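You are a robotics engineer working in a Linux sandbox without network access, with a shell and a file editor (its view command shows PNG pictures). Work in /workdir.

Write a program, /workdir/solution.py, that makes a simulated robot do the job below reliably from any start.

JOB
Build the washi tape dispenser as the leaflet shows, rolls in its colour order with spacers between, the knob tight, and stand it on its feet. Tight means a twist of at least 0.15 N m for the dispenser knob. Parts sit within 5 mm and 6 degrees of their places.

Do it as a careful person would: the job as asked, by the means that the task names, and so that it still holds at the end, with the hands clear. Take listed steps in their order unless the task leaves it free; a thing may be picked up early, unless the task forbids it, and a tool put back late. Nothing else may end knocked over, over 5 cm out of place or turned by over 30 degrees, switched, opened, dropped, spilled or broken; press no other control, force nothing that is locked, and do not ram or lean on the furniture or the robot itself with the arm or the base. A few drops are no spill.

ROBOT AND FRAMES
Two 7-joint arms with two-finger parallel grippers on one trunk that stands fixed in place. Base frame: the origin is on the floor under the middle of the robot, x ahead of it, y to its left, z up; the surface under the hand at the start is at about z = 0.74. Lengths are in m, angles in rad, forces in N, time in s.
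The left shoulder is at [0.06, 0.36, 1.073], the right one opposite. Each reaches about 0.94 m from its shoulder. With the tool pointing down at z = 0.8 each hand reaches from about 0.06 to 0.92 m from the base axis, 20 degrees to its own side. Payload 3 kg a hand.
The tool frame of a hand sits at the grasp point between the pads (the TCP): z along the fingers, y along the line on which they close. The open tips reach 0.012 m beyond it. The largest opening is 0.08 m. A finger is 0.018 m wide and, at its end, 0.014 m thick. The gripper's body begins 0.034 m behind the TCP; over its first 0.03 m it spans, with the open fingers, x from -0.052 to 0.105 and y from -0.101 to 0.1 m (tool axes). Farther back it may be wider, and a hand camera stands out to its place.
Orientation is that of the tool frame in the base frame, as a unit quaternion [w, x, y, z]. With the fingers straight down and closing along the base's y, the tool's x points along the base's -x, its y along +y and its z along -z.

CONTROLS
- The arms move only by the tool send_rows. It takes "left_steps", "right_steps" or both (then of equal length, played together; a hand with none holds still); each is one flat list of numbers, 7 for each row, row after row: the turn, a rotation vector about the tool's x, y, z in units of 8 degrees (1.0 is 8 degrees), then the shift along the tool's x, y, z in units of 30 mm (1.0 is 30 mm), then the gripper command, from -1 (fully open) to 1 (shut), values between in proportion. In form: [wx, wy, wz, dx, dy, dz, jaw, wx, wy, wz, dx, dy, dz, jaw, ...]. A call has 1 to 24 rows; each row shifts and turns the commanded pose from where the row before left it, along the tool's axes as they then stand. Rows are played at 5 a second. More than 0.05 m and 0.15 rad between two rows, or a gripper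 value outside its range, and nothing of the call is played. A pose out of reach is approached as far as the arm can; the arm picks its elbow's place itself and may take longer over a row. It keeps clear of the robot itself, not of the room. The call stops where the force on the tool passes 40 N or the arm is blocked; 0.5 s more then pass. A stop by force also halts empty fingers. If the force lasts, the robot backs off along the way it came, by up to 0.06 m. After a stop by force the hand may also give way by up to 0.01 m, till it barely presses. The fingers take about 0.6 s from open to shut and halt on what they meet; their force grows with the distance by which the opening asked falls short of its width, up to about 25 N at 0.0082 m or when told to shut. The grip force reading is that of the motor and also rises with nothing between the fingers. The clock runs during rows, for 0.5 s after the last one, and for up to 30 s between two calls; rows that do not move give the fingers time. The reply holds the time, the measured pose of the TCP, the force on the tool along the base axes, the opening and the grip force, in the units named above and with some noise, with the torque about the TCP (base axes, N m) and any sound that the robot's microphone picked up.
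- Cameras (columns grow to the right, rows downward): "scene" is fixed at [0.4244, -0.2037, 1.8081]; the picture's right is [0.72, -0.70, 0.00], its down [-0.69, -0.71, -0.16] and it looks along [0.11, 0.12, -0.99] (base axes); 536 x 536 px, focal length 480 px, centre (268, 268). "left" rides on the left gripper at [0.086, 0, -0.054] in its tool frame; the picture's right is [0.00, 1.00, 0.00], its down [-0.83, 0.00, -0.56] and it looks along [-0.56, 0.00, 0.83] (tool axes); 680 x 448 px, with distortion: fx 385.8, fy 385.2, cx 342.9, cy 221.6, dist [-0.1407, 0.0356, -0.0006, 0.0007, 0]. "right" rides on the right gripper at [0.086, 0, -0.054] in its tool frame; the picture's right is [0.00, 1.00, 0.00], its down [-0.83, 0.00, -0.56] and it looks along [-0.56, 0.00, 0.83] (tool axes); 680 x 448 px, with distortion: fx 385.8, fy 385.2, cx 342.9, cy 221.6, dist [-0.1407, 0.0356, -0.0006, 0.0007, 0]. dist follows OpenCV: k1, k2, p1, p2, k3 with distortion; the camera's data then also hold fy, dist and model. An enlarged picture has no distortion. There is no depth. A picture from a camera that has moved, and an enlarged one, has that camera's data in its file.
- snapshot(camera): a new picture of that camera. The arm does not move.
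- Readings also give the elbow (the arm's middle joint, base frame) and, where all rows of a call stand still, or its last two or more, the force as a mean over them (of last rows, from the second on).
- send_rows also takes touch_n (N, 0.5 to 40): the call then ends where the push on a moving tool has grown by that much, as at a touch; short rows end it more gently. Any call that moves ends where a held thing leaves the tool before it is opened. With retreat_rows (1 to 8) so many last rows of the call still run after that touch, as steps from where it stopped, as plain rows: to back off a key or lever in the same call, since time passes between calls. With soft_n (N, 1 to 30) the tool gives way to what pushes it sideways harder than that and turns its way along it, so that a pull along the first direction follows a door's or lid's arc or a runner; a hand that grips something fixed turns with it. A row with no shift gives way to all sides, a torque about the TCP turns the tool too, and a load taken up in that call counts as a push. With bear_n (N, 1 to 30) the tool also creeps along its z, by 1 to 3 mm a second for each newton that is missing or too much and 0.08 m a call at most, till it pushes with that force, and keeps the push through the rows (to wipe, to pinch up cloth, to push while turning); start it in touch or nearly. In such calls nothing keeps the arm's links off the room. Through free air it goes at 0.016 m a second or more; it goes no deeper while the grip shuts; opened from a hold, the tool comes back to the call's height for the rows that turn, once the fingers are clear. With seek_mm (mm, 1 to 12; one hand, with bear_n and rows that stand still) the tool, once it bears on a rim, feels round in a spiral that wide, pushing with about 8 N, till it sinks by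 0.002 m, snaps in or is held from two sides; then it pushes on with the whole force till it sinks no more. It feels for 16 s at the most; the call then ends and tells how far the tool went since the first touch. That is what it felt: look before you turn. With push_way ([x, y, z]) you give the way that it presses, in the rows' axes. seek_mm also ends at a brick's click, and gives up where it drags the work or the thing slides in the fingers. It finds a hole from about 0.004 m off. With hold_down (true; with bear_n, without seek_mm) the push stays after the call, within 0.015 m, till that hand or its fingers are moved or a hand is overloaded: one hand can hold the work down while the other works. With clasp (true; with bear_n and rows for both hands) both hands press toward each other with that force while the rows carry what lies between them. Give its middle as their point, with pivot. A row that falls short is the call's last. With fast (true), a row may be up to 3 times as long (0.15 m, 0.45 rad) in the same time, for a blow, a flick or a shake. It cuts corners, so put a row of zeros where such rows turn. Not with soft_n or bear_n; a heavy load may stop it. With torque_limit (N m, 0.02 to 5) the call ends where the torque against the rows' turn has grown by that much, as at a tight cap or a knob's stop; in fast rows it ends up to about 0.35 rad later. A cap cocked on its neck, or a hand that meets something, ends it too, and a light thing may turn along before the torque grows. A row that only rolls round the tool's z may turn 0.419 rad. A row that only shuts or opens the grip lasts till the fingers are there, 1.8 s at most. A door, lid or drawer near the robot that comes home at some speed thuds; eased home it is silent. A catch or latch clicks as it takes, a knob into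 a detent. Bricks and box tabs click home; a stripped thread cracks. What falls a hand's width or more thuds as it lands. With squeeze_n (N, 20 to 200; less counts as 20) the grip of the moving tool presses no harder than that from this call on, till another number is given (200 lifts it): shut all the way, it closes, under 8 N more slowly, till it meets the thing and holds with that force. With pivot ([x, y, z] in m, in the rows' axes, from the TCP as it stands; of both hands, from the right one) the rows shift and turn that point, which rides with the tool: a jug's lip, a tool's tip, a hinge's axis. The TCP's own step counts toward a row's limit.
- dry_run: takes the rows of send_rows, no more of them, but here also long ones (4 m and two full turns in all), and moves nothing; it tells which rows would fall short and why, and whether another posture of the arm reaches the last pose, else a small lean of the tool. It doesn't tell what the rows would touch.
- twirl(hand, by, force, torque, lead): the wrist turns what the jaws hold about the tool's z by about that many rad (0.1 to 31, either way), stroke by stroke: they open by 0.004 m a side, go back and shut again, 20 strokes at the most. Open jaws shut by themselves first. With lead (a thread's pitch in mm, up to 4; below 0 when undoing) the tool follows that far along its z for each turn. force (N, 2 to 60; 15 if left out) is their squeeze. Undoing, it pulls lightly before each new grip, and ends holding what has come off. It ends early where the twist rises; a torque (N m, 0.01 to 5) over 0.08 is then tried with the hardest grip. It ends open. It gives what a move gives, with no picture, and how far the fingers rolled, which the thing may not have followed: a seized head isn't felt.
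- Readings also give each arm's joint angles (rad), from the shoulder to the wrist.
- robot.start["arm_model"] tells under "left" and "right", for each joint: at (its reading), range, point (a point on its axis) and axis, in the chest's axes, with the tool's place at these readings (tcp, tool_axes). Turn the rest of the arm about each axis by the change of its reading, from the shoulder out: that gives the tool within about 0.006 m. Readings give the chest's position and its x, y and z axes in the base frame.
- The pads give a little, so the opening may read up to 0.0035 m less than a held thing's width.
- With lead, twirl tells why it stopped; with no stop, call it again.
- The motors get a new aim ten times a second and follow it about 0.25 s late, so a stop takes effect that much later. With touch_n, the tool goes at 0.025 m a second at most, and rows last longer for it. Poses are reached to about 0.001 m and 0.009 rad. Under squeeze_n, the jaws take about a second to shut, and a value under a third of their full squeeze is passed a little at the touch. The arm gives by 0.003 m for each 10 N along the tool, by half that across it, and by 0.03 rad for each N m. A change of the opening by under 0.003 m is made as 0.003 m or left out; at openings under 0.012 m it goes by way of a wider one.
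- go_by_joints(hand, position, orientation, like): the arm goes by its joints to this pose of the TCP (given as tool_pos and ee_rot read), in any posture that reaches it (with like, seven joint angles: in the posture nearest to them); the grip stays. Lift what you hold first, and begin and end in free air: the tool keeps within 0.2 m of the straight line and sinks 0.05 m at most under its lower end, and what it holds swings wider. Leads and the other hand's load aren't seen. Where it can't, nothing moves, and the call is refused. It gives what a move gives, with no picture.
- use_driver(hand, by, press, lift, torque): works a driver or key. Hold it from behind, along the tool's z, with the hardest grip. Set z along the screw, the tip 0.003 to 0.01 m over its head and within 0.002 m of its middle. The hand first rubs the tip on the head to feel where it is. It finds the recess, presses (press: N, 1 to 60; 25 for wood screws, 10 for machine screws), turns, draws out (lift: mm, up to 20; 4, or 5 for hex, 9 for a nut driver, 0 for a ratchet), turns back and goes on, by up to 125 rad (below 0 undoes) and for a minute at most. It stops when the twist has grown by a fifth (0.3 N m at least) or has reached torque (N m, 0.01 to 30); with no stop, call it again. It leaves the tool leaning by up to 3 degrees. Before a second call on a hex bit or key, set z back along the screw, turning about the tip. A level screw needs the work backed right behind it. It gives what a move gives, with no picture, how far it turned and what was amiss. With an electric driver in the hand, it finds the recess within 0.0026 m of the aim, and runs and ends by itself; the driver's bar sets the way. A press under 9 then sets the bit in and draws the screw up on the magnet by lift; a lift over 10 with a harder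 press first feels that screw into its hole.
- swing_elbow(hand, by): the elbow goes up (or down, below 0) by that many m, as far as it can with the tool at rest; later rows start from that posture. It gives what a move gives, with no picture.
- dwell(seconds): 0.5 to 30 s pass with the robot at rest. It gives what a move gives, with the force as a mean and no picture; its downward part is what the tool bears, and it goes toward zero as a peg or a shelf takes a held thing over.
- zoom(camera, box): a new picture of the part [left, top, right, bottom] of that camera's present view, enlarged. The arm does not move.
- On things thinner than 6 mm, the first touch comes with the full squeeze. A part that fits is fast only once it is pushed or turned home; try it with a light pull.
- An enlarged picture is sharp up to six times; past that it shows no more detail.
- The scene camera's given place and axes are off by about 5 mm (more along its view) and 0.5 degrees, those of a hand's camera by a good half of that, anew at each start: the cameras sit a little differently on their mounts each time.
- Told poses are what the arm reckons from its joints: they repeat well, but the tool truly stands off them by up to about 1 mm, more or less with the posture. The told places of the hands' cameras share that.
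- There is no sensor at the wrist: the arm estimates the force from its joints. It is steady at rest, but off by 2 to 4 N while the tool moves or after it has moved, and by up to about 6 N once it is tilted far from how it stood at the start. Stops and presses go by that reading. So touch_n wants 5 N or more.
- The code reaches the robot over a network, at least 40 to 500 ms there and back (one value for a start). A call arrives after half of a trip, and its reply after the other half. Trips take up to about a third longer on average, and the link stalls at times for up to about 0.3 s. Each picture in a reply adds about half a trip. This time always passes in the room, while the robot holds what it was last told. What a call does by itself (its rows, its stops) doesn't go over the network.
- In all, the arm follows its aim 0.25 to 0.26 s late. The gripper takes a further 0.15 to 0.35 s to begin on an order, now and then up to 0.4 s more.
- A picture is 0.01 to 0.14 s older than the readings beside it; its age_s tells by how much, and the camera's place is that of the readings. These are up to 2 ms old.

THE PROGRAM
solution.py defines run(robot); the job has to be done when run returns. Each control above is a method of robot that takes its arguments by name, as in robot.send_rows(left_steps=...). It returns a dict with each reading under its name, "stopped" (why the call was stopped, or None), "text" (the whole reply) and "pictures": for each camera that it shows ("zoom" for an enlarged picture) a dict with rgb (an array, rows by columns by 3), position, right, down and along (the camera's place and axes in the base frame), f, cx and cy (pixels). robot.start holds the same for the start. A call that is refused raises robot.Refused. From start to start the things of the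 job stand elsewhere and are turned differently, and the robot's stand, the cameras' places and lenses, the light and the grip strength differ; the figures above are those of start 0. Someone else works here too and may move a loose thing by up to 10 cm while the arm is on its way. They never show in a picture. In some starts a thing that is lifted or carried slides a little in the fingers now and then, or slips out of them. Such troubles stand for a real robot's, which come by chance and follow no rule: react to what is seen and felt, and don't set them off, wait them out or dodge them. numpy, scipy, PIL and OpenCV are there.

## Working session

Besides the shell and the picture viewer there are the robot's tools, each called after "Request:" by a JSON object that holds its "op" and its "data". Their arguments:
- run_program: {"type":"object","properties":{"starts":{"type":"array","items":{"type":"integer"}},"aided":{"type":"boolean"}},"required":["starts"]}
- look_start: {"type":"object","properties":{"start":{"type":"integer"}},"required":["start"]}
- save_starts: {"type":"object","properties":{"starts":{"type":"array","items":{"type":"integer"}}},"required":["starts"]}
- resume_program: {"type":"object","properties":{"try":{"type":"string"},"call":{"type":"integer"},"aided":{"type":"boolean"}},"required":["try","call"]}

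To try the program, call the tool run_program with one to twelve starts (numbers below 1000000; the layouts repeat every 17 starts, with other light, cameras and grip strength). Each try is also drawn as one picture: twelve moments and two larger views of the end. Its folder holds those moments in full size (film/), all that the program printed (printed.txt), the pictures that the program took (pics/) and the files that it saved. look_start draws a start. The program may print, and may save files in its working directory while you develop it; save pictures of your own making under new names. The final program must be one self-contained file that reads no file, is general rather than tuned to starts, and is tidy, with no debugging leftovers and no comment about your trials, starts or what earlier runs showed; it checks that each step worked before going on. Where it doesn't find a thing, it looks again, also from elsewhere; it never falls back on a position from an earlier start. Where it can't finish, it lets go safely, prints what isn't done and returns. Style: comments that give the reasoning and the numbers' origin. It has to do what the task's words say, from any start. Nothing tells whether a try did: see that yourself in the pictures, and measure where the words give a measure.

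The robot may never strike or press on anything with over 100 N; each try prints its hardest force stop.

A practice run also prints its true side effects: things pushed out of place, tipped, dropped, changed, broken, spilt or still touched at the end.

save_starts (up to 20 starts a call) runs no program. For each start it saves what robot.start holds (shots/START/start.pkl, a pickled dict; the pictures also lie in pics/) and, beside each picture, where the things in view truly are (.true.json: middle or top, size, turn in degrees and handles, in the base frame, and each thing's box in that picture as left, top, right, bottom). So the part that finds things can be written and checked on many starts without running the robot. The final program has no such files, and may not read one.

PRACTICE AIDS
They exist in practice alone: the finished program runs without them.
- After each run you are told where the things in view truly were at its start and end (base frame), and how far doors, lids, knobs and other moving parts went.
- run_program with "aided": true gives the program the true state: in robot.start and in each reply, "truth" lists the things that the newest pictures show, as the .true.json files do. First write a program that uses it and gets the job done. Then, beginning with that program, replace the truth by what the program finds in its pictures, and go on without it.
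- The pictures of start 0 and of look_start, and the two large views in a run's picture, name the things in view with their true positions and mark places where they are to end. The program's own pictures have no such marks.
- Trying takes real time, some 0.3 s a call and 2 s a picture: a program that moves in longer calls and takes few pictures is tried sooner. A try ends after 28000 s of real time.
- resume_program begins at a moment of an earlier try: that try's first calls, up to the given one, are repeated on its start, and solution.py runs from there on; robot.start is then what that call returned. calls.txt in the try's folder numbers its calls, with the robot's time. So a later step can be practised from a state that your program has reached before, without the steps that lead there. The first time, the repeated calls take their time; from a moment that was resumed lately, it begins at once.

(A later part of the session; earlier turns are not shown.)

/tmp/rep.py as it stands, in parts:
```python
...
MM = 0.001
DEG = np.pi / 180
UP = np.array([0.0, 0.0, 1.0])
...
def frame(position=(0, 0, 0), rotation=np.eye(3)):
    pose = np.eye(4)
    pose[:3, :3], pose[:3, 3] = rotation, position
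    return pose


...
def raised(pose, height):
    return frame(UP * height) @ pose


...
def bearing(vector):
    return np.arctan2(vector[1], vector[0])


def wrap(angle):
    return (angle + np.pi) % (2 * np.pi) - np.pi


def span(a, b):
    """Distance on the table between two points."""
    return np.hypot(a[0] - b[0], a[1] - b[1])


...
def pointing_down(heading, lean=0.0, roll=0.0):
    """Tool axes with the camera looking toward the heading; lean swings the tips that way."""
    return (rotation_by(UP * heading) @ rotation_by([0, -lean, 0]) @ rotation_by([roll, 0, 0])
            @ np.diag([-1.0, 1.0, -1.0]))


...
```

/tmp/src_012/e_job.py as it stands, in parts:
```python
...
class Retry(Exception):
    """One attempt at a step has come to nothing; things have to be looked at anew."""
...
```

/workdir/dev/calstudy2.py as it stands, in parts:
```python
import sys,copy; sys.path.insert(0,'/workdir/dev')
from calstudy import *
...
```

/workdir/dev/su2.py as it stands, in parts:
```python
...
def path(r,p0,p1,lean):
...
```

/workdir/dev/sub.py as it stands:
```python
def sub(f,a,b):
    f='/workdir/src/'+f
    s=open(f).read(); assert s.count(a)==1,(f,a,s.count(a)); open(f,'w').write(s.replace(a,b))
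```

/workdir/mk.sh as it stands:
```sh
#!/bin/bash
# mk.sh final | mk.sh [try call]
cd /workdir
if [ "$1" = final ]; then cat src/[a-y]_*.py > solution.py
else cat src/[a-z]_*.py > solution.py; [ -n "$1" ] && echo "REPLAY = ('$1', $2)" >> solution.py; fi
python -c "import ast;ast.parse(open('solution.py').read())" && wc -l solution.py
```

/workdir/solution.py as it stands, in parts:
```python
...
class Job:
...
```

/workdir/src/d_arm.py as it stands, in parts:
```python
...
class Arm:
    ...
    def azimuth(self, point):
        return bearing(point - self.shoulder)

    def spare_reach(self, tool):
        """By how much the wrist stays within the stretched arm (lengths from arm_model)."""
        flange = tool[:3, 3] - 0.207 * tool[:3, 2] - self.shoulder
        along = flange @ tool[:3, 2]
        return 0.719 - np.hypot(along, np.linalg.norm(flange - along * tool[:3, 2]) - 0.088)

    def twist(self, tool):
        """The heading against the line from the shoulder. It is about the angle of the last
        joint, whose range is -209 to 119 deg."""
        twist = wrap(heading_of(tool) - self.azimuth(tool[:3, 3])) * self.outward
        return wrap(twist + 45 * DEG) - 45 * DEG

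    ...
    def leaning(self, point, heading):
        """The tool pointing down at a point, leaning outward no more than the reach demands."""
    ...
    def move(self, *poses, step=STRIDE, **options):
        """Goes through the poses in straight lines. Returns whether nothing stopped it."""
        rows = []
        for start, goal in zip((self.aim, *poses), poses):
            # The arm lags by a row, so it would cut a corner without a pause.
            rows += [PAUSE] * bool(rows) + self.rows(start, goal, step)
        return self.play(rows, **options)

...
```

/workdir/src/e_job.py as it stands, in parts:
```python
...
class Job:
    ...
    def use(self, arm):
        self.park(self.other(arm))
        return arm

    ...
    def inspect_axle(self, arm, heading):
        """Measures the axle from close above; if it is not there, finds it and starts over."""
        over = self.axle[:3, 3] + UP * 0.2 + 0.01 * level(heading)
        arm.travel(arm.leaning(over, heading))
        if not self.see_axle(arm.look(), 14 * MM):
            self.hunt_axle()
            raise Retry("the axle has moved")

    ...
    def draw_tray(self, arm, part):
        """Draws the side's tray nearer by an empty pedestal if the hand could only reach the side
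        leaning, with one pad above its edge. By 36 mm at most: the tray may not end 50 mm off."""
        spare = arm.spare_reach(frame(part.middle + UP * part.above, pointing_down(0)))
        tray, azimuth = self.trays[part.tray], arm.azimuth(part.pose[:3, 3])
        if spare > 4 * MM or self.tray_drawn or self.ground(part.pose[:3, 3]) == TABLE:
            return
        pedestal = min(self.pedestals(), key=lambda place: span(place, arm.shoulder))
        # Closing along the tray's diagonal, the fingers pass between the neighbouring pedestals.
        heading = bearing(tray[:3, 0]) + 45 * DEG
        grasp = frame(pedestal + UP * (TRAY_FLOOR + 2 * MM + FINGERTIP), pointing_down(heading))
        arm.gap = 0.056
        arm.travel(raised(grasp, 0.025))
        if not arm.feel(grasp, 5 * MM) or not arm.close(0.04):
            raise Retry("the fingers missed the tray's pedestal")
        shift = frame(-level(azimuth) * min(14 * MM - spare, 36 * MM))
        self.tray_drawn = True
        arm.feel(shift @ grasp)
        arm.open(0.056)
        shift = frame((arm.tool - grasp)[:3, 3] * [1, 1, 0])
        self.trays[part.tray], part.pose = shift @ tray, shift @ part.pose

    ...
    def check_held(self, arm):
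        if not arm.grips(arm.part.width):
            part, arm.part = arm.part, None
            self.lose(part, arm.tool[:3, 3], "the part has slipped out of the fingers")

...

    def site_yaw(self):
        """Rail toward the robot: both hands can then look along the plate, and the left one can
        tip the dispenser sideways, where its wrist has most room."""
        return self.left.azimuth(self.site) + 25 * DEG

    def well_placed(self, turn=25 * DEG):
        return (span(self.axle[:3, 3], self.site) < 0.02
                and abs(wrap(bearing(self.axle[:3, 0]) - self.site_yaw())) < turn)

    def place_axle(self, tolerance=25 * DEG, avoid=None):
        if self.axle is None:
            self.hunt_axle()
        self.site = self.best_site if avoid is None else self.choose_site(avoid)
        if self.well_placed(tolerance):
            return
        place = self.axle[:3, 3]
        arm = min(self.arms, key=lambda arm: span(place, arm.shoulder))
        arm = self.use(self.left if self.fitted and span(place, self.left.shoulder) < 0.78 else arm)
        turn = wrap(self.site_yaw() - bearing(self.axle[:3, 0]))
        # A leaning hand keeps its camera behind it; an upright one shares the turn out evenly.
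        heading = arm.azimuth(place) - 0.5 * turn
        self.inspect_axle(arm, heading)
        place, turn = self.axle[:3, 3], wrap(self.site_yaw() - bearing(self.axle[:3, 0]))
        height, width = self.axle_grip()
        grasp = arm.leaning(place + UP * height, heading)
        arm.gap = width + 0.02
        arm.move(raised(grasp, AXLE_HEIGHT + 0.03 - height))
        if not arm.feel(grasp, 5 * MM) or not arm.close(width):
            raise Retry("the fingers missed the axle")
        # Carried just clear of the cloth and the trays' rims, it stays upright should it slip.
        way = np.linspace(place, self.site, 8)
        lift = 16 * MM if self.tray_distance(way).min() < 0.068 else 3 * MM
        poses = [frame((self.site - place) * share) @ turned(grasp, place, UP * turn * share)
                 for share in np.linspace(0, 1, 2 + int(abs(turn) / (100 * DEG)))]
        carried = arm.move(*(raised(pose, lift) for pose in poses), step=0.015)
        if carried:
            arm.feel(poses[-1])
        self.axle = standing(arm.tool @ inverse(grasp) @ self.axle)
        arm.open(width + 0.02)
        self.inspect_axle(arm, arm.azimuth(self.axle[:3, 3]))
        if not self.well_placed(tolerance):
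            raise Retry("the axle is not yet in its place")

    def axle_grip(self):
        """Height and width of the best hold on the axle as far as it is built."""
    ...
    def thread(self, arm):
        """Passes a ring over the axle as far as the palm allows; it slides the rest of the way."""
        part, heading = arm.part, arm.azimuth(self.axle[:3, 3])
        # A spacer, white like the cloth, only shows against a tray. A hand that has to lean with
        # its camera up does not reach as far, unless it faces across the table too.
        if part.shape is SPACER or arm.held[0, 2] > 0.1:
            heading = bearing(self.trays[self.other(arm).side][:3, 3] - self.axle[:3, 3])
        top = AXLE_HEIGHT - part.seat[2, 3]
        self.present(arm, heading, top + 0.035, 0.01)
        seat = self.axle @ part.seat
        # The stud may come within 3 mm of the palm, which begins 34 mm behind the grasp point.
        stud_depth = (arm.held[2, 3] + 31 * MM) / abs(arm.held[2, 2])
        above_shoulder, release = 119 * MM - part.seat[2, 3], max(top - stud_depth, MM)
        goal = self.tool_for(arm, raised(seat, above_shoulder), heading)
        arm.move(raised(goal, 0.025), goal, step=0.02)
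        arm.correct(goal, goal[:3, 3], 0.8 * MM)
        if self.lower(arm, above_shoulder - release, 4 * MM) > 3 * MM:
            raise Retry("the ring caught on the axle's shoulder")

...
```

```bash
cd /workdir && cat > /tmp/e2.py <<'EOF'
import sys; sys.path.insert(0,'/workdir/dev')
from sub import sub
sub('e_job.py', '''        if self.well_placed(tolerance):
            return
        place = self.axle[:3, 3]
        arm = min(self.arms, key=lambda arm: span(place, arm.shoulder))
        arm = self.use(self.left if self.fitted and span(place, self.left.shoulder) < 0.78 else arm)
        turn = wrap(self.site_yaw() - bearing(self.axle[:3, 0]))
        # A leaning hand keeps its camera behind it; an upright one shares the turn out evenly.
        heading = arm.azimuth(place) - 0.5 * turn
        self.inspect_axle(arm, heading)
        place, turn = self.axle[:3, 3], wrap(self.site_yaw() - bearing(self.axle[:3, 0]))
        height, width = self.axle_grip()
        grasp = arm.leaning(place + UP * height, heading)
''', '''        for _ in range(4):
            if self.well_placed(tolerance):
                return
            self.move_axle()
        raise Retry("the axle does not stay in its place")

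    def move_axle(self):
        place, (height, width) = self.axle[:3, 3], self.axle_grip()
        arm = min(self.arms, key=lambda arm: span(place, arm.shoulder))
        arm = self.use(self.left if self.fitted and span(place, self.left.shoulder) < 0.78 else arm)
        # An upright hand shares the turn out evenly about the line from its shoulder. One that has
        # to lean only draws the axle nearer, since pads that lean sideways would tip it.
        turn = self.turn_left() if arm.spare_reach_over(place + UP * height) > 4 * MM else 0
        heading = arm.azimuth(place) - 0.5 * turn
        self.inspect_axle(arm, heading)
        place = self.axle[:3, 3]
        grasp = arm.leaning(place + UP * height, heading)
''')
sub('e_job.py', '''        self.inspect_axle(arm, arm.azimuth(self.axle[:3, 3]))
        if not self.well_placed(tolerance):
            raise Retry("the axle is not yet in its place")
''', '''        self.inspect_axle(arm, arm.azimuth(self.axle[:3, 3]))
''')
sub('e_job.py', '''    def site_yaw(self):
        """Rail toward the robot: both hands can then look along the plate, and the left one can
        tip the dispenser sideways, where its wrist has most room."""
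        return self.left.azimuth(self.site) + 25 * DEG

    def well_placed(self, turn=25 * DEG):
        return (span(self.axle[:3, 3], self.site) < 0.02
                and abs(wrap(bearing(self.axle[:3, 0]) - self.site_yaw())) < turn)
''', '''    def turn_due(self):
        """The turn that brings the rail toward the robot: both hands can then look along the
        plate, and the left one can tip the dispenser sideways, where its wrist has most room."""
        return wrap(self.left.azimuth(self.site) + 25 * DEG - bearing(self.axle[:3, 0]))
''')
sub('e_job.py', '''            if self.well_placed(tolerance):
''', '''            if span(self.axle[:3, 3], self.site) < 0.02 and abs(self.turn_due()) < tolerance:
''')
sub('e_job.py', 'self.turn_left()', 'self.turn_due()')
sub('e_job.py', '''        spare = arm.spare_reach(frame(part.middle + UP * part.above, pointing_down(0)))
''', '''        spare = arm.spare_reach_over(part.middle + UP * part.above)
''')
sub('d_arm.py', '''    def twist(self, tool):
''', '''    def spare_reach_over(self, point):
        return self.spare_reach(frame(point, pointing_down(0)))

    def twist(self, tool):
''')
sub('e_job.py', '''        arm.move(raised(goal, 0.025), goal, step=0.02)
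''', '''        arm.move(raised(goal, 0.025), goal, step=0.02)
        self.check_held(arm)
''')
EOF
python /tmp/e2.py; grep -n "site_yaw\|well_placed" src/*.py; cat mki.sh; awk 'length>100{print FILENAME": "FNR}' src/[a-y]*.py
```

```text
#!/bin/bash
# mki.sh "python lines" [try call]: dev build with injected drops
cd /workdir; ./mk.sh $2 $3 >/dev/null; cat dev/inject.py >> solution.py; echo -e "$1" >> solution.py
python -c "import ast;ast.parse(open('solution.py').read())" && wc -l solution.py
```

```bash
cd /workdir && cat src/a_geometry.py src/b_shapes.py
```

```text
"""Builds the washi tape dispenser axle up, tightens its knob and stands it on its feet.

Every part is found by fitting its known outline to the pictures of the hand cameras. Before a
part goes on, both the part in the fingers and its seat are measured with the same camera, so
that slides in the grip, moved things and most of the arm's own error drop out.
"""
import contextlib
import copy
import functools
import itertools

import cv2
import numpy as np
from scipy.optimize import least_squares
from scipy.spatial.transform import Rotation

MM = 0.001
DEG = np.pi / 180
UP = np.array([0.0, 0.0, 1.0])
TABLE = 0.74  # given with the job


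class Failure(Exception):
    """A step cannot be completed."""


class Retry(Exception):
    """One attempt at a step has come to nothing; things have to be looked at anew."""


# ---------------------------------------------------------------------------------- geometry

def frame(position=(0, 0, 0), rotation=np.eye(3)):
    pose = np.eye(4)
    pose[:3, :3], pose[:3, 3] = rotation, position
    return pose


def rotation_by(vector):
    return Rotation.from_rotvec(np.asarray(vector, float)).as_matrix()


def rotation_vector(rotation):
    return Rotation.from_matrix(rotation).as_rotvec()


def inverse(pose):
    return frame(-pose[:3, :3].T @ pose[:3, 3], pose[:3, :3].T)


def apply(pose, points):
    return np.asarray(points) @ pose[:3, :3].T + pose[:3, 3]


def nudge(six):
    """The pose for a shift (first three numbers) and a rotation vector (last three)."""
    return frame(six[:3], rotation_by(six[3:]))


def offset(start, goal):
    """The six numbers that nudge one pose onto another."""
    step = inverse(start) @ goal
    return np.r_[step[:3, 3], rotation_vector(step[:3, :3])]


def upright(position, yaw=0.0):
    return frame(position, rotation_by(UP * yaw))


def standing(pose):
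    """The pose on the table under this one."""
    return upright([*pose[:2, 3], TABLE], bearing(pose[:3, 0]))


def raised(pose, height):
    return frame(UP * height) @ pose


def turned(pose, point, vector):
    """The pose after a turn by a rotation vector about a point, both in the base frame."""
    return frame(point, rotation_by(vector)) @ frame(-np.asarray(point)) @ pose


def level(angle):
    return np.array([np.cos(angle), np.sin(angle), 0.0])


def bearing(vector):
    return np.arctan2(vector[1], vector[0])


def wrap(angle):
    return (angle + np.pi) % (2 * np.pi) - np.pi


def span(a, b):
    """Distance on the table between two points."""
    return np.hypot(a[0] - b[0], a[1] - b[1])


def turn_onto(a, b):
    """The shortest rotation vector that takes the direction a to b."""
    axis = np.cross(a, b)
    sine = np.linalg.norm(axis)
    return axis / max(sine, 1e-9) * np.arctan2(sine, a @ b)


def discrepancy(a, b):
    """How far two poses differ (m); a turn counts by what it does at 0.1 m."""
    return (np.linalg.norm(a[:3, 3] - b[:3, 3])
            + 0.1 * np.linalg.norm(rotation_vector(a[:3, :3].T @ b[:3, :3])))


def tilt_of(pose):
    return np.arccos(np.clip(pose[2, 2], -1, 1))


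def pointing_down(heading, lean=0.0, roll=0.0):
    """Tool axes with the camera looking toward the heading; lean swings the tips that way."""
    return (rotation_by(UP * heading) @ rotation_by([0, -lean, 0]) @ rotation_by([roll, 0, 0])
            @ np.diag([-1.0, 1.0, -1.0]))


def heading_of(tool):
    return bearing(tool[:3, 1]) - np.pi / 2


# ------------------------------------------------------------------------------------ shapes

def circle(radius, centre=(0, 0)):
    """Points (m) and outward normals of a circle given in mm."""
    angles = np.linspace(0, 2 * np.pi, int(np.clip(3 * radius, 14, 56)), endpoint=False)
    normals = np.column_stack([np.cos(angles), np.sin(angles), 0 * angles])
    return (radius * normals + [*centre, 0]) * MM, normals


def polygon(corners):
    """Points (m) and outward normals along an outline given anticlockwise in mm."""
    corners = np.column_stack([corners, np.zeros(len(corners))])
    points, normals = [], []
    for a, b in zip(corners, np.roll(corners, -1, axis=0)):
        length = np.linalg.norm(b - a)
        clear = min(0.3, 4 / length)  # the real corners are rounded
        for share in np.linspace(clear, 1 - clear, int(np.clip(length / 3, 2, 40))):
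            points.append((a + share * (b - a)) * MM)
            normals.append(np.cross(b - a, UP) / length)
    return np.array(points), np.array(normals)


class Solid:
    """A convex prism along z, in mm: round for a radius, else with the given corners.

    A chamfer is a prism of its smaller radius; only the rim at its free end is a real edge.
    Faint holes have the same colour on both sides of their rim.
    """

    def __init__(self, outline, low, high, colour=None, holes=(), faint=(), chamfer=None):
        self.radius = outline * MM if np.isscalar(outline) else None
        self.centre = np.zeros(3)
        self.rim, self.normals = circle(outline) if self.radius else polygon(outline)
        self.low, self.high, self.colour, self.chamfer = low * MM, high * MM, colour, chamfer
        self.holes, self.sure_holes = [circle(*hole) for hole in (*holes, *faint)], len(holes)
        sides = np.unique(self.normals.round(6), axis=0, return_index=True)[1]
        self.planes = np.vstack([self.normals[sides], UP, -UP])
        self.limits = np.r_[(self.rim * self.normals).sum(1)[sides], self.high, -self.low]

    def shifted(self, shift):
        other, flat = copy.copy(self), shift * [1, 1, 0]
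        other.centre, other.rim = self.centre + flat, self.rim + flat
        other.low, other.high = self.low + shift[2], self.high + shift[2]
        other.holes = [(points + flat, normals) for points, normals in self.holes]
        other.limits = self.limits + self.planes @ shift
        return other

    def hides(self, points, eye, margin):
        """Which points' lines of sight pass through this solid, grown by the margin."""
        rate = (eye - points) @ self.planes.T + 1e-12
        crossing = (self.limits + margin - points @ self.planes.T) / rate
        return np.where(rate < 0, crossing, 0).max(1) < np.where(rate > 0, crossing, 1).min(1)

    def caps(self, eye):
        """The height of each end and whether its face is turned to the eye."""
        caps = {"low": (self.low, eye[2] < self.low), "high": (self.high, eye[2] > self.high)}
        return [caps[self.chamfer]] if self.chamfer else caps.values()

    def edges(self, eye, creases):
        """Yields the edges that the eye sees: points, directions and the way out of the solid.
        A crease, between an end and a wall that are both in sight, shows only in some light."""
        across = ((eye - self.rim) * self.normals).sum(1)
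        # The wall has to look 8 mrad (3 pixels) high, or its two edges run together.
        distinct = (self.high - self.low) * across > 0.008 * np.sum((eye - UP * self.high) ** 2)
        for height, open_to_view in self.caps(eye):
            keep = ((across > 0) != open_to_view) | ((across > 0) & bool(self.chamfer))
            keep |= distinct & open_to_view & creases
            yield self.rim[keep] + UP * height, np.cross(UP, self.normals[keep]), self.normals[keep]
            if open_to_view:
                for points, normals in self.holes[:None if creases else self.sure_holes]:
                    yield points + UP * height, np.cross(UP, normals), -normals
        if self.radius and not self.chamfer:
            count = int(np.clip((self.high - self.low) / (2 * MM), 1, 40))
            axis = self.centre + UP * np.linspace(self.low, self.high, count + 2)[1:-1, None]
            opening = np.arccos(self.radius / max(span(eye, self.centre), self.radius))
            for side in (-opening, opening):
                outward = np.tile(level(bearing(eye - self.centre) + side), (count, 1))
                yield axis + self.radius * outward, np.tile(UP, (count, 1)), outward

    def paint(self, eye):
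        """Points that show the colour: near the rim of an open end and on the facing wall."""
        wall = self.rim[self.normals @ level(bearing(eye - self.centre)) > 0.7][::2]
        face = 0.88 * self.rim[::2] + 0.12 * self.centre
        count = int(np.clip((self.high - self.low) / (7 * MM), 0, 8))
        points = [wall + UP * z for z in np.linspace(self.low, self.high, count + 2)[1:-1]]
        points += [face + UP * z for z, open_to_view in self.caps(eye) if open_to_view]
        return np.vstack(points + [wall[:0]])


class Shape:
    """A rigid thing. Its solids are fitted to pictures; its covers only hide them.

    middle is the point (mm) about which searches turn it. core holds points round that middle
    which show its colour whichever way the thing is turned on the table.
    """

    def __init__(self, solids, covers=(), middle=(0, 0, 0), core=None):
        self.solids, self.covers = list(solids), list(covers)
        self.middle, self.core = np.array(middle) * MM, core
        colours = {solid.colour for solid in self.solids} - {None}
        self.colour = colours.pop() if len(colours) == 1 else None
        self.coaxial = [solid for solid in self.solids if solid.radius and not solid.centre.any()]
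        self.round = self.coaxial == self.solids
        self.cloud = np.vstack([solid.rim + UP * height for solid in self.solids
                                for height in np.linspace(solid.low, solid.high, 4)])

    def unhidden(self, points, eye):
        return ~(hidden(points, eye, self.solids, -0.4 * MM) | hidden(points, eye, self.covers, MM))

    def edges(self, pose, eye, sure):
        """The edges in sight; if sure, only those that part one colour from another."""
        eye, pieces = apply(inverse(pose), eye), []
        for solid in self.solids:
            alike = [other for other in self.solids
                     if sure and other is not solid and other.colour == solid.colour]
            for piece in solid.edges(eye, creases=not sure):
                backed = hidden(piece[0], 2 * piece[0] - eye, alike, -0.4 * MM)
                pieces.append([part[~backed] for part in piece])
        points, *vectors = (np.vstack(part) for part in zip(*pieces))
        keep = self.unhidden(points, eye)
        return apply(pose, points[keep]), *(vector[keep] @ pose[:3, :3].T for vector in vectors)

    def paint(self, pose, eye):
        """The colours in sight, each with the points that should show it."""
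        eye = apply(inverse(pose), eye)
        for colour in {solid.colour for solid in self.solids} - {None}:
            points = np.vstack([s.paint(eye) for s in self.solids if s.colour == colour])
            yield colour, apply(pose, points[self.unhidden(points, eye)])

    def behind(self, covers):
        return Shape(self.solids, self.covers + covers, self.middle / MM, self.core)


def shifted(solids, shift):
    return [solid.shifted(shift) for solid in solids]


def hidden(points, eye, solids, margin):
    """Which points lie behind any of the solids."""
    result = np.zeros(len(points), bool)
    for solid in solids:
        result |= solid.hides(points, eye, margin)
    return result


def ring_core(radius, height):
    return circle(radius)[0][::4] + UP * height * MM


def rod_core(low, high):
    return np.linspace(low, high, 8)[:, None] * UP * MM


# All sizes are in mm and were measured on the parts in calibrated pictures. A part's frame has
# its origin under its own axis. On both plates x points away from the rail, y away from the foot.
PLATE = [(-57, -30), (32, -30), (28, 6.2), (26.5, 12.2), (23.2, 17.9), (18.2, 22.4),
         (12.2, 25.1), (6.1, 26), (-20, 26), (-57, 2)]
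FOOT = 30 * MM  # from the axle to the plates' flat edge
RAIL_HOLE = (-44, -8)
BASE = Solid(PLATE, 0.4, 8.6, "wood", holes=[(5, RAIL_HOLE)])  # 9 thick, with eased edges
COLUMN = Solid(14.45, 9, 114, "wood")
AXLE_TOP = [Solid(12.45, 114, 116, "wood", chamfer="high"),
            Solid(6, 116, 123.4, "wood"), Solid(4.85, 123.4, 124.9, "wood", chamfer="high"),
            Solid(3, 124.9, 134.6), Solid(2, 134.6, 135.8, chamfer="high")]
AXLE_HEIGHT = 136 * MM
AXLE = Shape([COLUMN, BASE, *AXLE_TOP], core=rod_core(25, 105))
# The leaflet's order, from the base plate up.
COLOUR_ORDER = ("pink", "orange", "yellow", "green", "blue", "purple")
# The two circles on a roll's face are the edges of its white core.
ROLLS = {colour: Shape([Solid(22.05, 0, 15, colour, holes=[(16.65,)], faint=[(15.2,)])],
                       middle=(0, 0, 7.5), core=ring_core(19, 15)) for colour in COLOUR_ORDER}
SPACER = Shape([Solid(25, 0, 3, "white", holes=[(15.15,)])],
               middle=(0, 0, 1.5), core=ring_core(20, 3))
RAIL = Shape([Solid(6.5, 8, 115, "teal"),
              Solid(4.2, 1.2, 8, "teal"), Solid(3, 0, 1.2, "teal", chamfer="low"),
              Solid(4.2, 115, 121.8, "teal"), Solid(3, 121.8, 123, "teal", chamfer="high")],
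             middle=(0, 0, 61.5), core=rod_core(50, 105))
SIDE = Shape([Solid(PLATE, 0.3, 8.8, "wood", holes=[(6.75,), (5, RAIL_HOLE)])],
             middle=(-10, -2, 4.5), core=ring_core(21, 9) + [-10 * MM, -2 * MM, 0])
KNOB = Shape([Solid(14.55, 1.7, 15.5, "pink"), Solid(12.2, 15.5, 18.3, "pink", chamfer="high")],
             middle=(0, 0, 9), core=np.vstack([ring_core(5, 18), ring_core(11, 18)]))
TRAY_HALF, TRAY_FLOOR, PEDESTAL = 135 * MM, 4 * MM, 12 * MM
TRAY = Shape([Solid([(-135, -135), (135, -135), (135, 135), (-135, 135)], 0, 12)])
TRAY_RIM = Shape([Solid([(-h, -h), (h, -h), (h, h), (-h, h)], 0, 12) for h in (124, 129, 134)])
# The rail's block and the spacers' pedestals, with heights from the table.
STANDS = {RAIL: Shape([Solid(19, 0, 35)]), SPACER: Shape([Solid(20, 0, 12)])}
RAIL_IN_BLOCK = RAIL.behind(shifted(STANDS[RAIL].solids, -8 * MM * UP))

# Hue and its half width in degrees, then the least and greatest saturation, after white balance.
COLOURS = {"pink": (333, 25, 0.25, 1), "orange": (24, 11, 0.5, 1), "yellow": (48, 11, 0.42, 1),
           "green": (135, 27, 0.27, 1), "blue": (213, 17, 0.3, 1), "purple": (272, 24, 0.2, 1),
           "teal": (179, 17, 0.3, 1), "wood": (31, 14, 0.22, 0.72), "white": (0, 180, 0, 0.2)}
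```

```bash
cd /workdir && cat src/c_vision.py
```

```text
# ------------------------------------------------------------------------------------ vision

GOOD_FIT = 0.65  # the right place has 0.8 to 1 of an outline on edges, a wrong one about half


class View:
    """One picture, with the poses of tool and camera. blockers are what stands in its way,
    as pairs of solids and their pose."""

    def __init__(self, picture, tool, mount, gains, blockers):
        self.picture, self.tool, self.blockers = picture, tool, list(blockers)
        self.camera = tool @ mount
        self.eye = self.camera[:3, 3]
        image = cv2.GaussianBlur((picture["rgb"] * gains).astype(np.float32), (0, 0), 0.8)
        self.extent = np.array(image.shape[1::-1])
        self.hsv = cv2.cvtColor(image, cv2.COLOR_RGB2HSV)
        # Shadows change brightness alone, so for edges it counts less than colour.
        self.image = image - 0.6 * image.mean(2, keepdims=True)
        self.maps = {}

    def pixels(self, points):
        return project(self.picture, self.camera, points)

    def pixel_size(self, point):
        return np.linalg.norm(point - self.eye) / self.picture["f"]

    def inside(self, pixels):
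        return ((pixels > 2) & (pixels < self.extent - 3)).all(-1)

    def shows(self, points):
        shown = self.inside(self.pixels(points))
        for solids, pose in self.blockers:
            back = inverse(pose)
            shown &= ~hidden(apply(back, points), apply(back, self.eye), solids, MM)
        return shown

    def read(self, values, pixels):
        """A map's values at these pixels, zero outside the picture."""
        column, row = np.moveaxis(np.clip(pixels + 0.5, 0, self.extent - 1).astype(int), -1, 0)
        return values[row, column] * self.inside(pixels)

    def colour(self, name):
        if name not in self.maps:
            hue, width, least, most = COLOURS[name]
            h, s, v = np.moveaxis(self.hsv, -1, 0)
            self.maps[name] = ((abs((h - hue + 180) % 360 - 180) <= width) & (s >= least)
                               & (s <= most) & (v > (90 if name == "white" else 20)))
        return self.maps[name]

    def orientation(self, blur):
        """Edge directions as complex numbers of twice the angle, near 1 in size on any clear
        edge, so that neither the light nor the background's colour decides a match."""
        if blur not in self.maps:
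            slope = slopes(self.image, blur)
            self.maps[blur] = (slope ** 2).sum(-1) / ((abs(slope) ** 2).sum(-1) + 150)
        return self.maps[blur]

    def border(self, colour, blur):
        """The direction in which a colour ends, as complex numbers."""
        if (colour, blur) not in self.maps:
            self.maps[colour, blur] = -slopes(self.colour(colour).astype(np.float32), blur)
        return self.maps[colour, blur]

    def outline(self, shape, pose, sure=False):
        """The shape's edge points that are in sight, their outward normals in the picture as
        complex numbers, and the share of the whole outline that they make up."""
        points, *vectors = shape.edges(pose, self.eye, sure)
        keep = self.shows(points)
        points = points[keep]
        along, outward = ((self.pixels(points + 0.1 * MM * vector[keep]) - self.pixels(points))
                          @ [1, 1j] for vector in vectors)
        normals = 1j * along / (abs(along) + 1e-12)
        normals *= np.where((outward * normals.conj()).real < 0, -1, 1)
        return points, normals, keep.sum() / max(len(keep), 1)

    def colour_share(self, shape, pose, shifts=np.zeros((1, 1, 3))):
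        hits = [self.read(self.colour(colour), self.pixels(points[self.shows(points)] + shifts))
                for colour, points in shape.paint(pose, self.eye)]
        hits = np.hstack(hits) if hits else np.zeros((len(shifts), 0))
        return hits.mean(1) if hits.shape[1] > 3 else np.ones(len(shifts))

    def scores(self, shape, pose, shifts, step):
        """How well edges and colour match for each shift of the pose, at a grain of step m."""
        points, normals, seen = self.outline(shape, pose)
        if seen < 0.25 or not len(shifts):
            return np.zeros(len(shifts))
        blur = max(1, round(0.45 * step / self.pixel_size(points.mean(0))))
        pixels = self.pixels(points + shifts[:, None])
        match = self.read(self.orientation(blur), pixels) * normals.conj() ** 2
        if shape.colour:
            match += self.read(self.border(shape.colour, blur), pixels) * normals.conj()
        # Rare directions weigh more, so that a rod's short ends count as much as its sides.
        weights = 1 / ((normals[:, None] * normals.conj()).real ** 2).sum(1)
        return (match.real @ weights / weights.sum() * min(1, seen + 0.3)
                + 0.4 * self.colour_share(shape, pose, shifts[:, None]))

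    def nearest_edges(self, points, normals, window):
        """Offsets (pixels) along the normals to the strongest edges, and which ones are clear."""
        steps = np.arange(-window - 1, window + 1.01, 0.5)
        profile = 0
        for aside in (-1.5j, 0, 1.5j):
            line = (self.pixels(points) @ [1, 1j])[:, None] + (steps + aside) * normals[:, None]
            profile = profile + cv2.remap(self.image, np.float32(line.real), np.float32(line.imag),
                                          cv2.INTER_CUBIC) / 3
        slope = np.linalg.norm(profile[:, 2:] - profile[:, :-2], axis=2)
        best = slope[:, 1:-1].argmax(1) + 1
        before, peak, after = (slope[np.arange(len(best)), best + k] for k in (-1, 0, 1))
        between = 0.5 * (before - after) / np.minimum(before - 2 * peak + after, -1e-6)
        clear = (peak > 2) & (peak >= before) & (peak >= after)
        return steps[best + 1] + 0.5 * np.clip(between, -1, 1), clear

    def quality(self, shape, pose):
        """Share of the visible outline that lies on edges; zero unless the colour is right."""
        points, normals, seen = self.outline(shape, pose, sure=True)
        if seen < 0.35 or len(points) < 12 or self.colour_share(shape, pose)[0] < 0.5:
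            return 0.0
        # With this blur an edge counts up to about 0.7 mm away, the rings' play on the axle.
        blur = max(1, round(0.3 * MM / self.pixel_size(points.mean(0))))
        found = self.read(self.orientation(blur), self.pixels(points)) * normals.conj() ** 2
        matched = found.real > np.maximum(0.7 * abs(found), 0.1)
        # Long straight edges match even where the thing has slid along them, so the direction
        # that fits worst counts for half.
        weights = (normals * np.exp(1j * np.arange(12) * 15 * DEG)[:, None]).real ** 2
        worst = ((weights @ matched + 1.5 * matched.mean()) / (weights.sum(1) + 2)).min()
        return (matched.mean() + worst) / 2

    def colour_fit(self, shape, pose):
        """Share of the visible outline at which the shape's colour ends, to within 2 mm."""
        points, normals, _ = self.outline(shape, pose, sure=True)
        step = np.column_stack([normals.real, normals.imag]) * 2 * MM / self.pixel_size(pose[:3, 3])
        inner, outer = (self.read(self.colour(shape.colour), self.pixels(points) + side * step)
                        for side in (-1, 1))
        return np.sum(inner > outer) / max(len(points), 40)


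def slopes(image, blur):
    """Gradients as complex numbers, scaled so that a step reads as its height."""
    image = cv2.GaussianBlur(image, (0, 0), blur)
    return (cv2.Sobel(image, -1, 1, 0) + 1j * cv2.Sobel(image, -1, 0, 1)) * (2.5 * blur / 8)


def project(lens, camera, points):
    local = (np.asarray(points) - camera[:3, 3]) @ camera[:3, :3]
    depth = np.maximum(local[..., 2], 1e-3)
    # The distortion formula folds back far outside the picture.
    x, y = np.clip(local[..., 0] / depth, -1.5, 1.5), np.clip(local[..., 1] / depth, -1.5, 1.5)
    if "dist" in lens:
        k1, k2, p1, p2, k3 = lens["dist"]
        r2 = x * x + y * y
        radial = 1 + r2 * (k1 + r2 * (k2 + r2 * k3))
        x, y = (x * radial + 2 * p1 * x * y + p2 * (r2 + 2 * x * x),
                y * radial + 2 * p2 * x * y + p1 * (r2 + 2 * y * y))
    return np.stack([lens["f"] * x + lens["cx"], lens.get("fy", lens["f"]) * y + lens["cy"]], -1)


def lattice(reach, step):
    """All points of a grid with this step, out to reach on each axis."""
    counts = 2 * np.ceil(np.divide(reach, step)).astype(int) + 1
    axes = [np.linspace(-end, end, count) for end, count in zip(reach, counts)]
    return np.array(list(itertools.product(*axes)))


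def strides(shape, pose, basis, step):
    """The shifts and turns about the basis frame that move the shape by about one step."""
    points = apply(inverse(basis) @ pose, shape.cloud) ** 2
    levers = np.sqrt((points.sum(1, keepdims=True) - points).max(0))
    return np.r_[step, step, step, 1.3 * step / levers]


def search(view, shape, pose, basis, reach, step):
    """The best pose on a grid of shifts and turns about the basis frame."""
    shifts = lattice(reach[:3], step) @ basis[:3, :3].T
    best, best_score = pose, -np.inf
    for turn in lattice(reach[3:], strides(shape, pose, basis, step)[3:]):
        trial = turned(pose, basis[:3, 3], basis[:3, :3] @ turn)
        # The small cost of a turn settles ties in favour of the expected pose.
        scores = view.scores(shape, trial, shifts, step) - 0.002 * np.linalg.norm(turn)
        if scores.max() > best_score:
            best, best_score = frame(shifts[scores.argmax()]) @ trial, scores.max()
    return best


def refine(view, shape, pose, expected, basis, spread):
    """Least squares on sub-pixel edges near a pose. spread tells for each shift and turn about
    the basis frame how far the thing may plausibly be from the expected pose; zero holds it."""
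    free = np.flatnonzero(spread)
    spread = np.asarray(spread)[free]

    def moved(units):
        six = np.zeros(6)
        six[free] = units * spread
        return basis @ nudge(six) @ inverse(basis)

    units = offset(basis, pose @ inverse(expected) @ basis)[free] / spread
    for window in (1.2 * MM, 0.8 * MM, 0.55 * MM):
        points, normals, _ = view.outline(shape, moved(units) @ expected)
        if len(points) < 12:
            break
        size = view.pixel_size(points.mean(0))
        offsets, clear = view.nearest_edges(points, normals, max(2.0, window / size))
        resting = apply(inverse(moved(units)), points)
        flow = [view.pixels(apply(moved(units + 0.01 * e), resting)) - view.pixels(points)
                for e in np.eye(len(free))]
        rates = (np.array(flow) @ [1, 1j] * normals.conj()).real.T[clear] * size / 0.01
        gaps, change = offsets[clear] * size, np.zeros(len(free))
        # Errors of neighbouring points go together: an outline is worth about 20 independent
        # points, each good to 0.15 mm. Beyond twice its spread, the expectation loses weight.
        worth = 20 / max(len(gaps), 20) / (0.15 * MM) ** 2
        trust = np.eye(len(free)) / (1 + units @ units / 4)
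        for _ in range(6):
            weights = worth / (1 + ((gaps - rates @ change) / (0.3 * window)) ** 2)
            change = np.linalg.solve(rates.T * weights @ rates + trust,
                                     rates.T * weights @ gaps - trust @ units)
        units += change
    return moved(units) @ expected


def locate(view, shape, expected, reaches, spread, basis=None, doubt=0.0):
    """Fits a shape where it is expected and, coarse to fine, within each of the reaches until
    one fit is beyond doubt. Returns the best pose and the quality of its fit.

    reaches and spread refer to the basis frame, by default the base axes at the shape's middle.
    Each wider reach has to give a fit that is better by the doubt.
    """
    basis = frame(apply(expected, shape.middle)) if basis is None else basis
    finest = max(MM, 1.5 * view.pixel_size(apply(expected, shape.middle)))

    def judged(pose, bonus):
        pose = refine(view, shape, pose, expected, basis, spread)
        quality = view.quality(shape, pose)
        score = view.scores(shape, pose, np.zeros((1, 3)), finest)[0]
        return quality + score + bonus, quality, pose

    fits = [judged(expected, 0.05)]
    for index, reach in enumerate(reaches):
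        pose = search(view, shape, expected, basis, reach, 3 * finest)
        near = np.minimum(reach, strides(shape, expected, basis, 3 * finest))
        for _ in range(2):
            centre = frame(apply(pose @ inverse(expected), basis[:3, 3]), basis[:3, :3])
            pose = search(view, shape, pose, centre, near, finest)
        fits.append(judged(pose, -doubt * index))
        _, quality, pose = max(fits, key=lambda fit: fit[0])
        if quality > GOOD_FIT + 0.15:
            break
    return pose, quality


def locate_resting(view, shape, pose, reach=10 * MM, turn=8 * DEG, rise=0.4 * MM):
    """Fits a thing that stands level, at about the given height."""
    if shape.round and abs(pose[2, 2]) > 0.9:
        turn = 0
    reaches = [[reach, reach, 0, 0, 0, angle] for angle in sorted({min(turn, 25 * DEG), turn})]
    return locate(view, shape, pose, reaches, [5 * MM, 5 * MM, rise, 0, 0, min(turn, 5 * DEG)])


def peaks(shifts, scores, count):
    """The indices of the best scores whose shifts lie at least 20 mm apart."""
    left, found = np.argsort(-scores, kind="stable"), []
    while len(left) and len(found) < count:
        found.append(left[0])
        left = left[np.linalg.norm(shifts[left] - shifts[left[0]], axis=1) > 20 * MM]
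    return found


def find(view, shape, pose, radius, count=4):
    """All good fits of a resting thing within a radius of the pose, turned any way, best first."""
    step, cell = 3 * MM, 45 * MM
    middle = apply(pose, shape.middle)
    shifts = lattice([radius, radius, 0], step)
    shifts = shifts[view.inside(view.pixels(middle + shifts))]
    scores = np.zeros(len(shifts))
    if shape.core is not None:
        core = apply(pose, shape.core) if abs(pose[2, 2]) > 0.9 else middle[None]
        scores = view.read(view.colour(shape.colour), view.pixels(core + shifts[:, None])).mean(1)
        shifts, scores = shifts[scores > 0.6], scores[scores > 0.6]
    if abs(pose[2, 2]) > 0.9 and shape.coaxial:
        # Round solids look the same however they are turned, but not from wherever they are seen.
        rounds = Shape(shape.coaxial, shape.covers)
        cells = np.round(shifts / cell) * cell
        for centre in np.unique(cells, axis=0):
            here = (cells == centre).all(1)
            scores[here] = view.scores(rounds, frame(centre) @ pose, shifts[here] - centre, step)
    fits = []
    for index in peaks(shifts, scores, count):
        fit, quality = locate_resting(view, shape, frame(shifts[index]) @ pose, 12 * MM, np.pi, 0)
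        whole = view.inside(view.pixels(apply(fit, shape.cloud))).mean() > 0.9
        new = all(span(fit[:3, 3], other[:3, 3]) > 0.02 for other, _ in fits)
        if quality > GOOD_FIT and whole and new:
            fits.append((fit, quality))
    return sorted(fits, key=lambda fit: -fit[1])


def locate_tilted(view, shape, pose):
    """Fits a thing that may lean any way. Its distance only shows in its size, so is less exact."""
    angles = np.array([15, 15, 8 * (not shape.round)]) * DEG
    return locate(view, shape, pose, [np.r_[8 * MM, 8 * MM, 8 * MM, angles]],
                  np.r_[8 * MM, 8 * MM, 8 * MM, angles / 2], pose @ frame(shape.middle))


def tumbles(shape, tilts, step):
    """Yields the orientations that have one of these tilts (deg), about a step apart."""
    stride = strides(shape, frame(), frame(shape.middle), step)[3:]
    yaws = [0] if shape.round else np.arange(0, 2 * np.pi, stride[2])
    for tilt in np.array(tilts) * DEG:
        count = 1 + int(2 * np.pi * np.sin(tilt) / stride[:2].min())
        for way, yaw in itertools.product(np.arange(count) * 2 * np.pi / count, yaws):
            yield rotation_by(level(way) * tilt) @ rotation_by(UP * yaw)


def fallen_poses(view, shape, centre, radius, tilts):
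    """Rough poses, best first, for a thing whose lowest point is about as high as the centre."""
    step, size = 4 * MM, int(45 * MM / view.pixel_size(centre)) + 1
    coloured = cv2.blur(np.float32(view.colour(shape.colour)), (size, size)) > 0.08
    shifts = lattice([radius, radius, 0], step)
    best, poses = np.zeros(len(shifts)), np.zeros((len(shifts), 4, 4))
    for axes in tumbles(shape, tilts, step):
        middle = centre - UP * ((shape.cloud - shape.middle) @ axes[2]).min()
        pose, scores = frame(middle - axes @ shape.middle, axes), np.zeros(len(shifts))
        likely = np.flatnonzero(view.read(coloured, view.pixels(middle + shifts)))
        likely = likely[view.colour_share(shape, pose, shifts[likely, None]) > 0.6]
        scores[likely] = view.scores(shape, pose, shifts[likely], step)
        poses[scores > best], best = pose, np.maximum(best, scores)
    return [frame(shifts[k]) @ poses[k] for k in peaks(shifts, best, 12) if best[k] > 0]


def find_tray(view, middle):
    """The pose of a tray, given the middle of the parts that lie on it, or None."""
    pose = upright([middle[0], middle[1], TABLE])
    pose = search(view, TRAY, pose, pose, [0.07, 0.07, 0, 0, 0, 45 * DEG], 7 * MM)
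    pose = search(view, TRAY, pose, pose, [9 * MM, 9 * MM, 0, 0, 0, 3 * DEG], 3 * MM)
    # Of the score, 0.4 comes from having no colour to match.
    return pose if view.scores(TRAY, pose, np.zeros((1, 3)), 3 * MM)[0] > 0.7 else None
```

```bash
cd /workdir && ./mk.sh >/dev/null && cat >> solution.py <<'EOF'
_init = Job.__init__
def _short(self, robot):
    _init(self, robot); self.todo = self.todo[:2]
Job.__init__ = _short
EOF
```

```text
(no output)
```

Request:
{"op": "run_program", "data": {"starts": [124,112,116,117], "aided": true}}

```text
start 124: the program ran to its end; ended at 110 s after 60 calls; force stops 0; side effects: none; picture: runs/027_start124/film.png
truly, at the start (base frame, m): dispenser axle middle [0.863, -0.094, 0.808], turned 25.0 degrees; pink washi roll middle [0.766, 0.222, 0.751], turned -95.0 degrees; spacer disc middle [0.707, -0.24, 0.753], turned -90.0 degrees; orange washi roll middle [0.692, 0.308, 0.751], turned -95.0 degrees; spacer disc middle [0.707, -0.32, 0.753], turned -90.0 degrees; yellow washi roll middle [0.76, 0.143, 0.751], turned -95.0 degrees; spacer disc middle [0.708, -0.4, 0.753], turned -90.0 degrees; green washi roll middle [0.68, 0.149, 0.751], turned -95.0 degrees; spacer disc middle [0.787, -0.24, 0.753], turned -90.0 degrees; blue washi roll middle [0.772, 0.302, 0.751], turned -95.0 degrees; spacer disc middle [0.787, -0.32, 0.753], turned -90.0 degrees; purple washi roll middle [0.686, 0.229, 0.751], turned -95.0 degrees; tape rail middle [0.852, 0.266, 0.809], turned -95.0 degrees; dispenser side middle [0.869, -0.314, 0.756], turned -180.0 degrees; dispenser knob middle [0.844, 0.171, 0.753], turned -95.0 degrees; green spacer tray middle [0.789, -0.32, 0.746], turned -90.0 degrees
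truly, at the end (base frame, m): dispenser axle middle [0.702, 0.0, 0.808], turned -93.0 degrees; pink washi roll middle [0.766, 0.222, 0.751], turned -95.0 degrees; spacer disc middle [0.707, -0.24, 0.753], turned -90.0 degrees; orange washi roll middle [0.692, 0.308, 0.751], turned -95.0 degrees; spacer disc middle [0.707, -0.32, 0.753], turned -90.0 degrees; yellow washi roll middle [0.76, 0.143, 0.751], turned -95.0 degrees; spacer disc middle [0.708, -0.4, 0.753], turned -90.0 degrees; spacer disc middle [0.787, -0.24, 0.753], turned -90.0 degrees; spacer disc middle [0.787, -0.32, 0.753], turned -90.0 degrees; dispenser side middle [0.869, -0.314, 0.756], turned -180.0 degrees; dispenser knob middle [0.844, 0.171, 0.753], turned -95.0 degrees; green spacer tray middle [0.789, -0.32, 0.746], turned -90.0 degrees; grey tape tray middle [0.768, 0.222, 0.757], turned -95.0 degrees
[0 t=0] wall 22:26:50
[60 t=110] end wall 22:29:47

start 112: the program ran to its end; ended at 116 s after 55 calls; force stops 0; side effects: none; picture: runs/027_start112/film.png
truly, at the start (base frame, m): dispenser axle middle [0.808, -0.005, 0.808], turned 63.0 degrees; pink washi roll middle [0.752, 0.255, 0.751], turned -93.0 degrees; spacer disc middle [0.652, -0.196, 0.753], turned -90.0 degrees; orange washi roll middle [0.676, 0.339, 0.751], turned -93.0 degrees; spacer disc middle [0.652, -0.276, 0.753], turned -90.0 degrees; yellow washi roll middle [0.747, 0.175, 0.751], turned -93.0 degrees; spacer disc middle [0.652, -0.356, 0.753], turned -90.0 degrees; green washi roll middle [0.667, 0.179, 0.751], turned -93.0 degrees; spacer disc middle [0.732, -0.196, 0.753], turned -90.0 degrees; blue washi roll middle [0.756, 0.335, 0.751], turned -93.0 degrees; spacer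 disc middle [0.732, -0.276, 0.753], turned -90.0 degrees; purple washi roll middle [0.672, 0.259, 0.751], turned -93.0 degrees; tape rail middle [0.836, 0.3, 0.809], turned -93.0 degrees; dispenser side middle [0.814, -0.272, 0.756], turned 180.0 degrees; dispenser knob middle [0.831, 0.205, 0.753], turned -93.0 degrees; grey tape tray middle [0.754, 0.255, 0.757], turned -93.0 degrees
truly, at the end (base frame, m): dispenser axle middle [0.671, -0.001, 0.808], turned -94.0 degrees; pink washi roll middle [0.752, 0.255, 0.751], turned -93.0 degrees; spacer disc middle [0.652, -0.196, 0.753], turned -90.0 degrees; orange washi roll middle [0.676, 0.339, 0.751], turned -93.0 degrees; spacer disc middle [0.652, -0.276, 0.753], turned -90.0 degrees; yellow washi roll middle [0.747, 0.175, 0.751], turned -93.0 degrees; spacer disc middle [0.652, -0.356, 0.753], turned -90.0 degrees; green washi roll middle [0.667, 0.179, 0.751], turned -93.0 degrees; spacer disc middle [0.732, -0.196, 0.753], turned -90.0 degrees; blue washi roll middle [0.756, 0.335, 0.751], turned -93.0 degrees; spacer disc middle [0.732, -0.276, 0.753], turned -90.0 degrees; purple washi roll middle [0.672, 0.259, 0.751], turned -93.0 degrees; tape rail middle [0.836, 0.3, 0.809], turned -93.0 degrees; dispenser side middle [0.814, -0.272, 0.756], turned 180.0 degrees; dispenser knob middle [0.831, 0.205, 0.753], turned -93.0 degrees; green spacer tray middle [0.734, -0.276, 0.746], turned -90.0 degrees
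[0 t=0] wall 22:26:48
[55 t=116] end wall 22:29:41

start 116: the program ran to its end; ended at 100 s after 59 calls; force stops 0; side effects: none; picture: runs/027_start116/film.png
truly, at the start (base frame, m): dispenser axle middle [0.838, -0.109, 0.808], turned -24.0 degrees; pink washi roll middle [0.735, 0.236, 0.751], turned -95.0 degrees; spacer disc middle [0.671, -0.248, 0.753], turned -91.0 degrees; orange washi roll middle [0.662, 0.322, 0.751], turned -95.0 degrees; spacer disc middle [0.67, -0.328, 0.753], turned -91.0 degrees; yellow washi roll middle [0.729, 0.156, 0.751], turned -95.0 degrees; spacer disc middle [0.668, -0.408, 0.753], turned -91.0 degrees; green washi roll middle [0.649, 0.163, 0.751], turned -95.0 degrees; spacer disc middle [0.751, -0.25, 0.753], turned -91.0 degrees; blue washi roll middle [0.742, 0.316, 0.751], turned -95.0 degrees; spacer disc middle [0.75, -0.33, 0.753], turned -91.0 degrees; purple washi roll middle [0.656, 0.243, 0.751], turned -95.0 degrees; tape rail middle [0.821, 0.279, 0.809], turned -95.0 degrees; dispenser side middle [0.832, -0.326, 0.756], turned 179.0 degrees; dispenser knob middle [0.813, 0.184, 0.753], turned -95.0 degrees; grey tape tray middle [0.737, 0.236, 0.757], turned -95.0 degrees
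truly, at the end (base frame, m): dispenser axle middle [0.667, -0.008, 0.808], turned -95.0 degrees; pink washi roll middle [0.735, 0.236, 0.751], turned -95.0 degrees; spacer disc middle [0.671, -0.248, 0.753], turned -91.0 degrees; spacer disc middle [0.67, -0.328, 0.753], turned -91.0 degrees; yellow washi roll middle [0.729, 0.156, 0.751], turned -95.0 degrees; spacer disc middle [0.668, -0.408, 0.753], turned -91.0 degrees; green washi roll middle [0.649, 0.163, 0.751], turned -95.0 degrees; spacer disc middle [0.751, -0.25, 0.753], turned -91.0 degrees; spacer disc middle [0.75, -0.33, 0.753], turned -91.0 degrees; purple washi roll middle [0.656, 0.243, 0.751], turned -95.0 degrees; tape rail middle [0.821, 0.279, 0.809], turned -95.0 degrees; dispenser side middle [0.832, -0.326, 0.756], turned 179.0 degrees; dispenser knob middle [0.813, 0.184, 0.753], turned -95.0 degrees; green spacer tray middle [0.752, -0.33, 0.746], turned -91.0 degrees; grey tape tray middle [0.737, 0.236, 0.757], turned -95.0 degrees
[0 t=0] wall 22:26:44
[59 t=100] end wall 22:29:32

start 117: the program ran to its end; ended at 79 s after 44 calls; force stops 0; side effects: none; picture: runs/027_start117/film.png
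truly, at the start (base frame, m): dispenser axle middle [0.735, 0.135, 0.808], turned 148.0 degrees; pink washi roll middle [0.767, 0.371, 0.751], turned -92.0 degrees; spacer disc middle [0.714, -0.087, 0.753], turned -93.0 degrees; orange washi roll middle [0.69, 0.454, 0.751], turned -92.0 degrees; spacer disc middle [0.71, -0.167, 0.753], turned -93.0 degrees; yellow washi roll middle [0.764, 0.291, 0.751], turned -92.0 degrees; spacer disc middle [0.706, -0.247, 0.753], turned -93.0 degrees; green washi roll middle [0.684, 0.294, 0.751], turned -92.0 degrees; spacer disc middle [0.794, -0.091, 0.753], turned -93.0 degrees; blue washi roll middle [0.77, 0.451, 0.751], turned -92.0 degrees; spacer disc middle [0.79, -0.171, 0.753], turned -93.0 degrees; purple washi roll middle [0.687, 0.374, 0.751], turned -92.0 degrees; tape rail middle [0.851, 0.418, 0.809], turned -92.0 degrees; dispenser side middle [0.872, -0.17, 0.756], turned 177.0 degrees; dispenser knob middle [0.848, 0.323, 0.753], turned -92.0 degrees; green spacer tray middle [0.792, -0.171, 0.746], turned -93.0 degrees
truly, at the end (base frame, m): dispenser axle middle [0.7, 0.053, 0.808], turned -101.0 degrees; pink washi roll middle [0.767, 0.371, 0.751], turned -92.0 degrees; spacer disc middle [0.714, -0.087, 0.753], turned -93.0 degrees; orange washi roll middle [0.69, 0.454, 0.751], turned -92.0 degrees; spacer disc middle [0.71, -0.167, 0.753], turned -93.0 degrees; yellow washi roll middle [0.764, 0.291, 0.751], turned -92.0 degrees; spacer disc middle [0.706, -0.247, 0.753], turned -93.0 degrees; green washi roll middle [0.684, 0.294, 0.751], turned -92.0 degrees; spacer disc middle [0.794, -0.091, 0.753], turned -93.0 degrees; blue washi roll middle [0.77, 0.451, 0.751], turned -92.0 degrees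; spacer disc middle [0.79, -0.171, 0.753], turned -93.0 degrees; purple washi roll middle [0.687, 0.374, 0.751], turned -92.0 degrees; tape rail middle [0.851, 0.418, 0.809], turned -92.0 degrees; dispenser side middle [0.872, -0.17, 0.756], turned 177.0 degrees; grey tape tray middle [0.769, 0.371, 0.757], turned -92.0 degrees; green spacer tray middle [0.792, -0.171, 0.746], turned -93.0 degrees
[0 t=0] wall 22:26:50
[44 t=79] end wall 22:29:03
```

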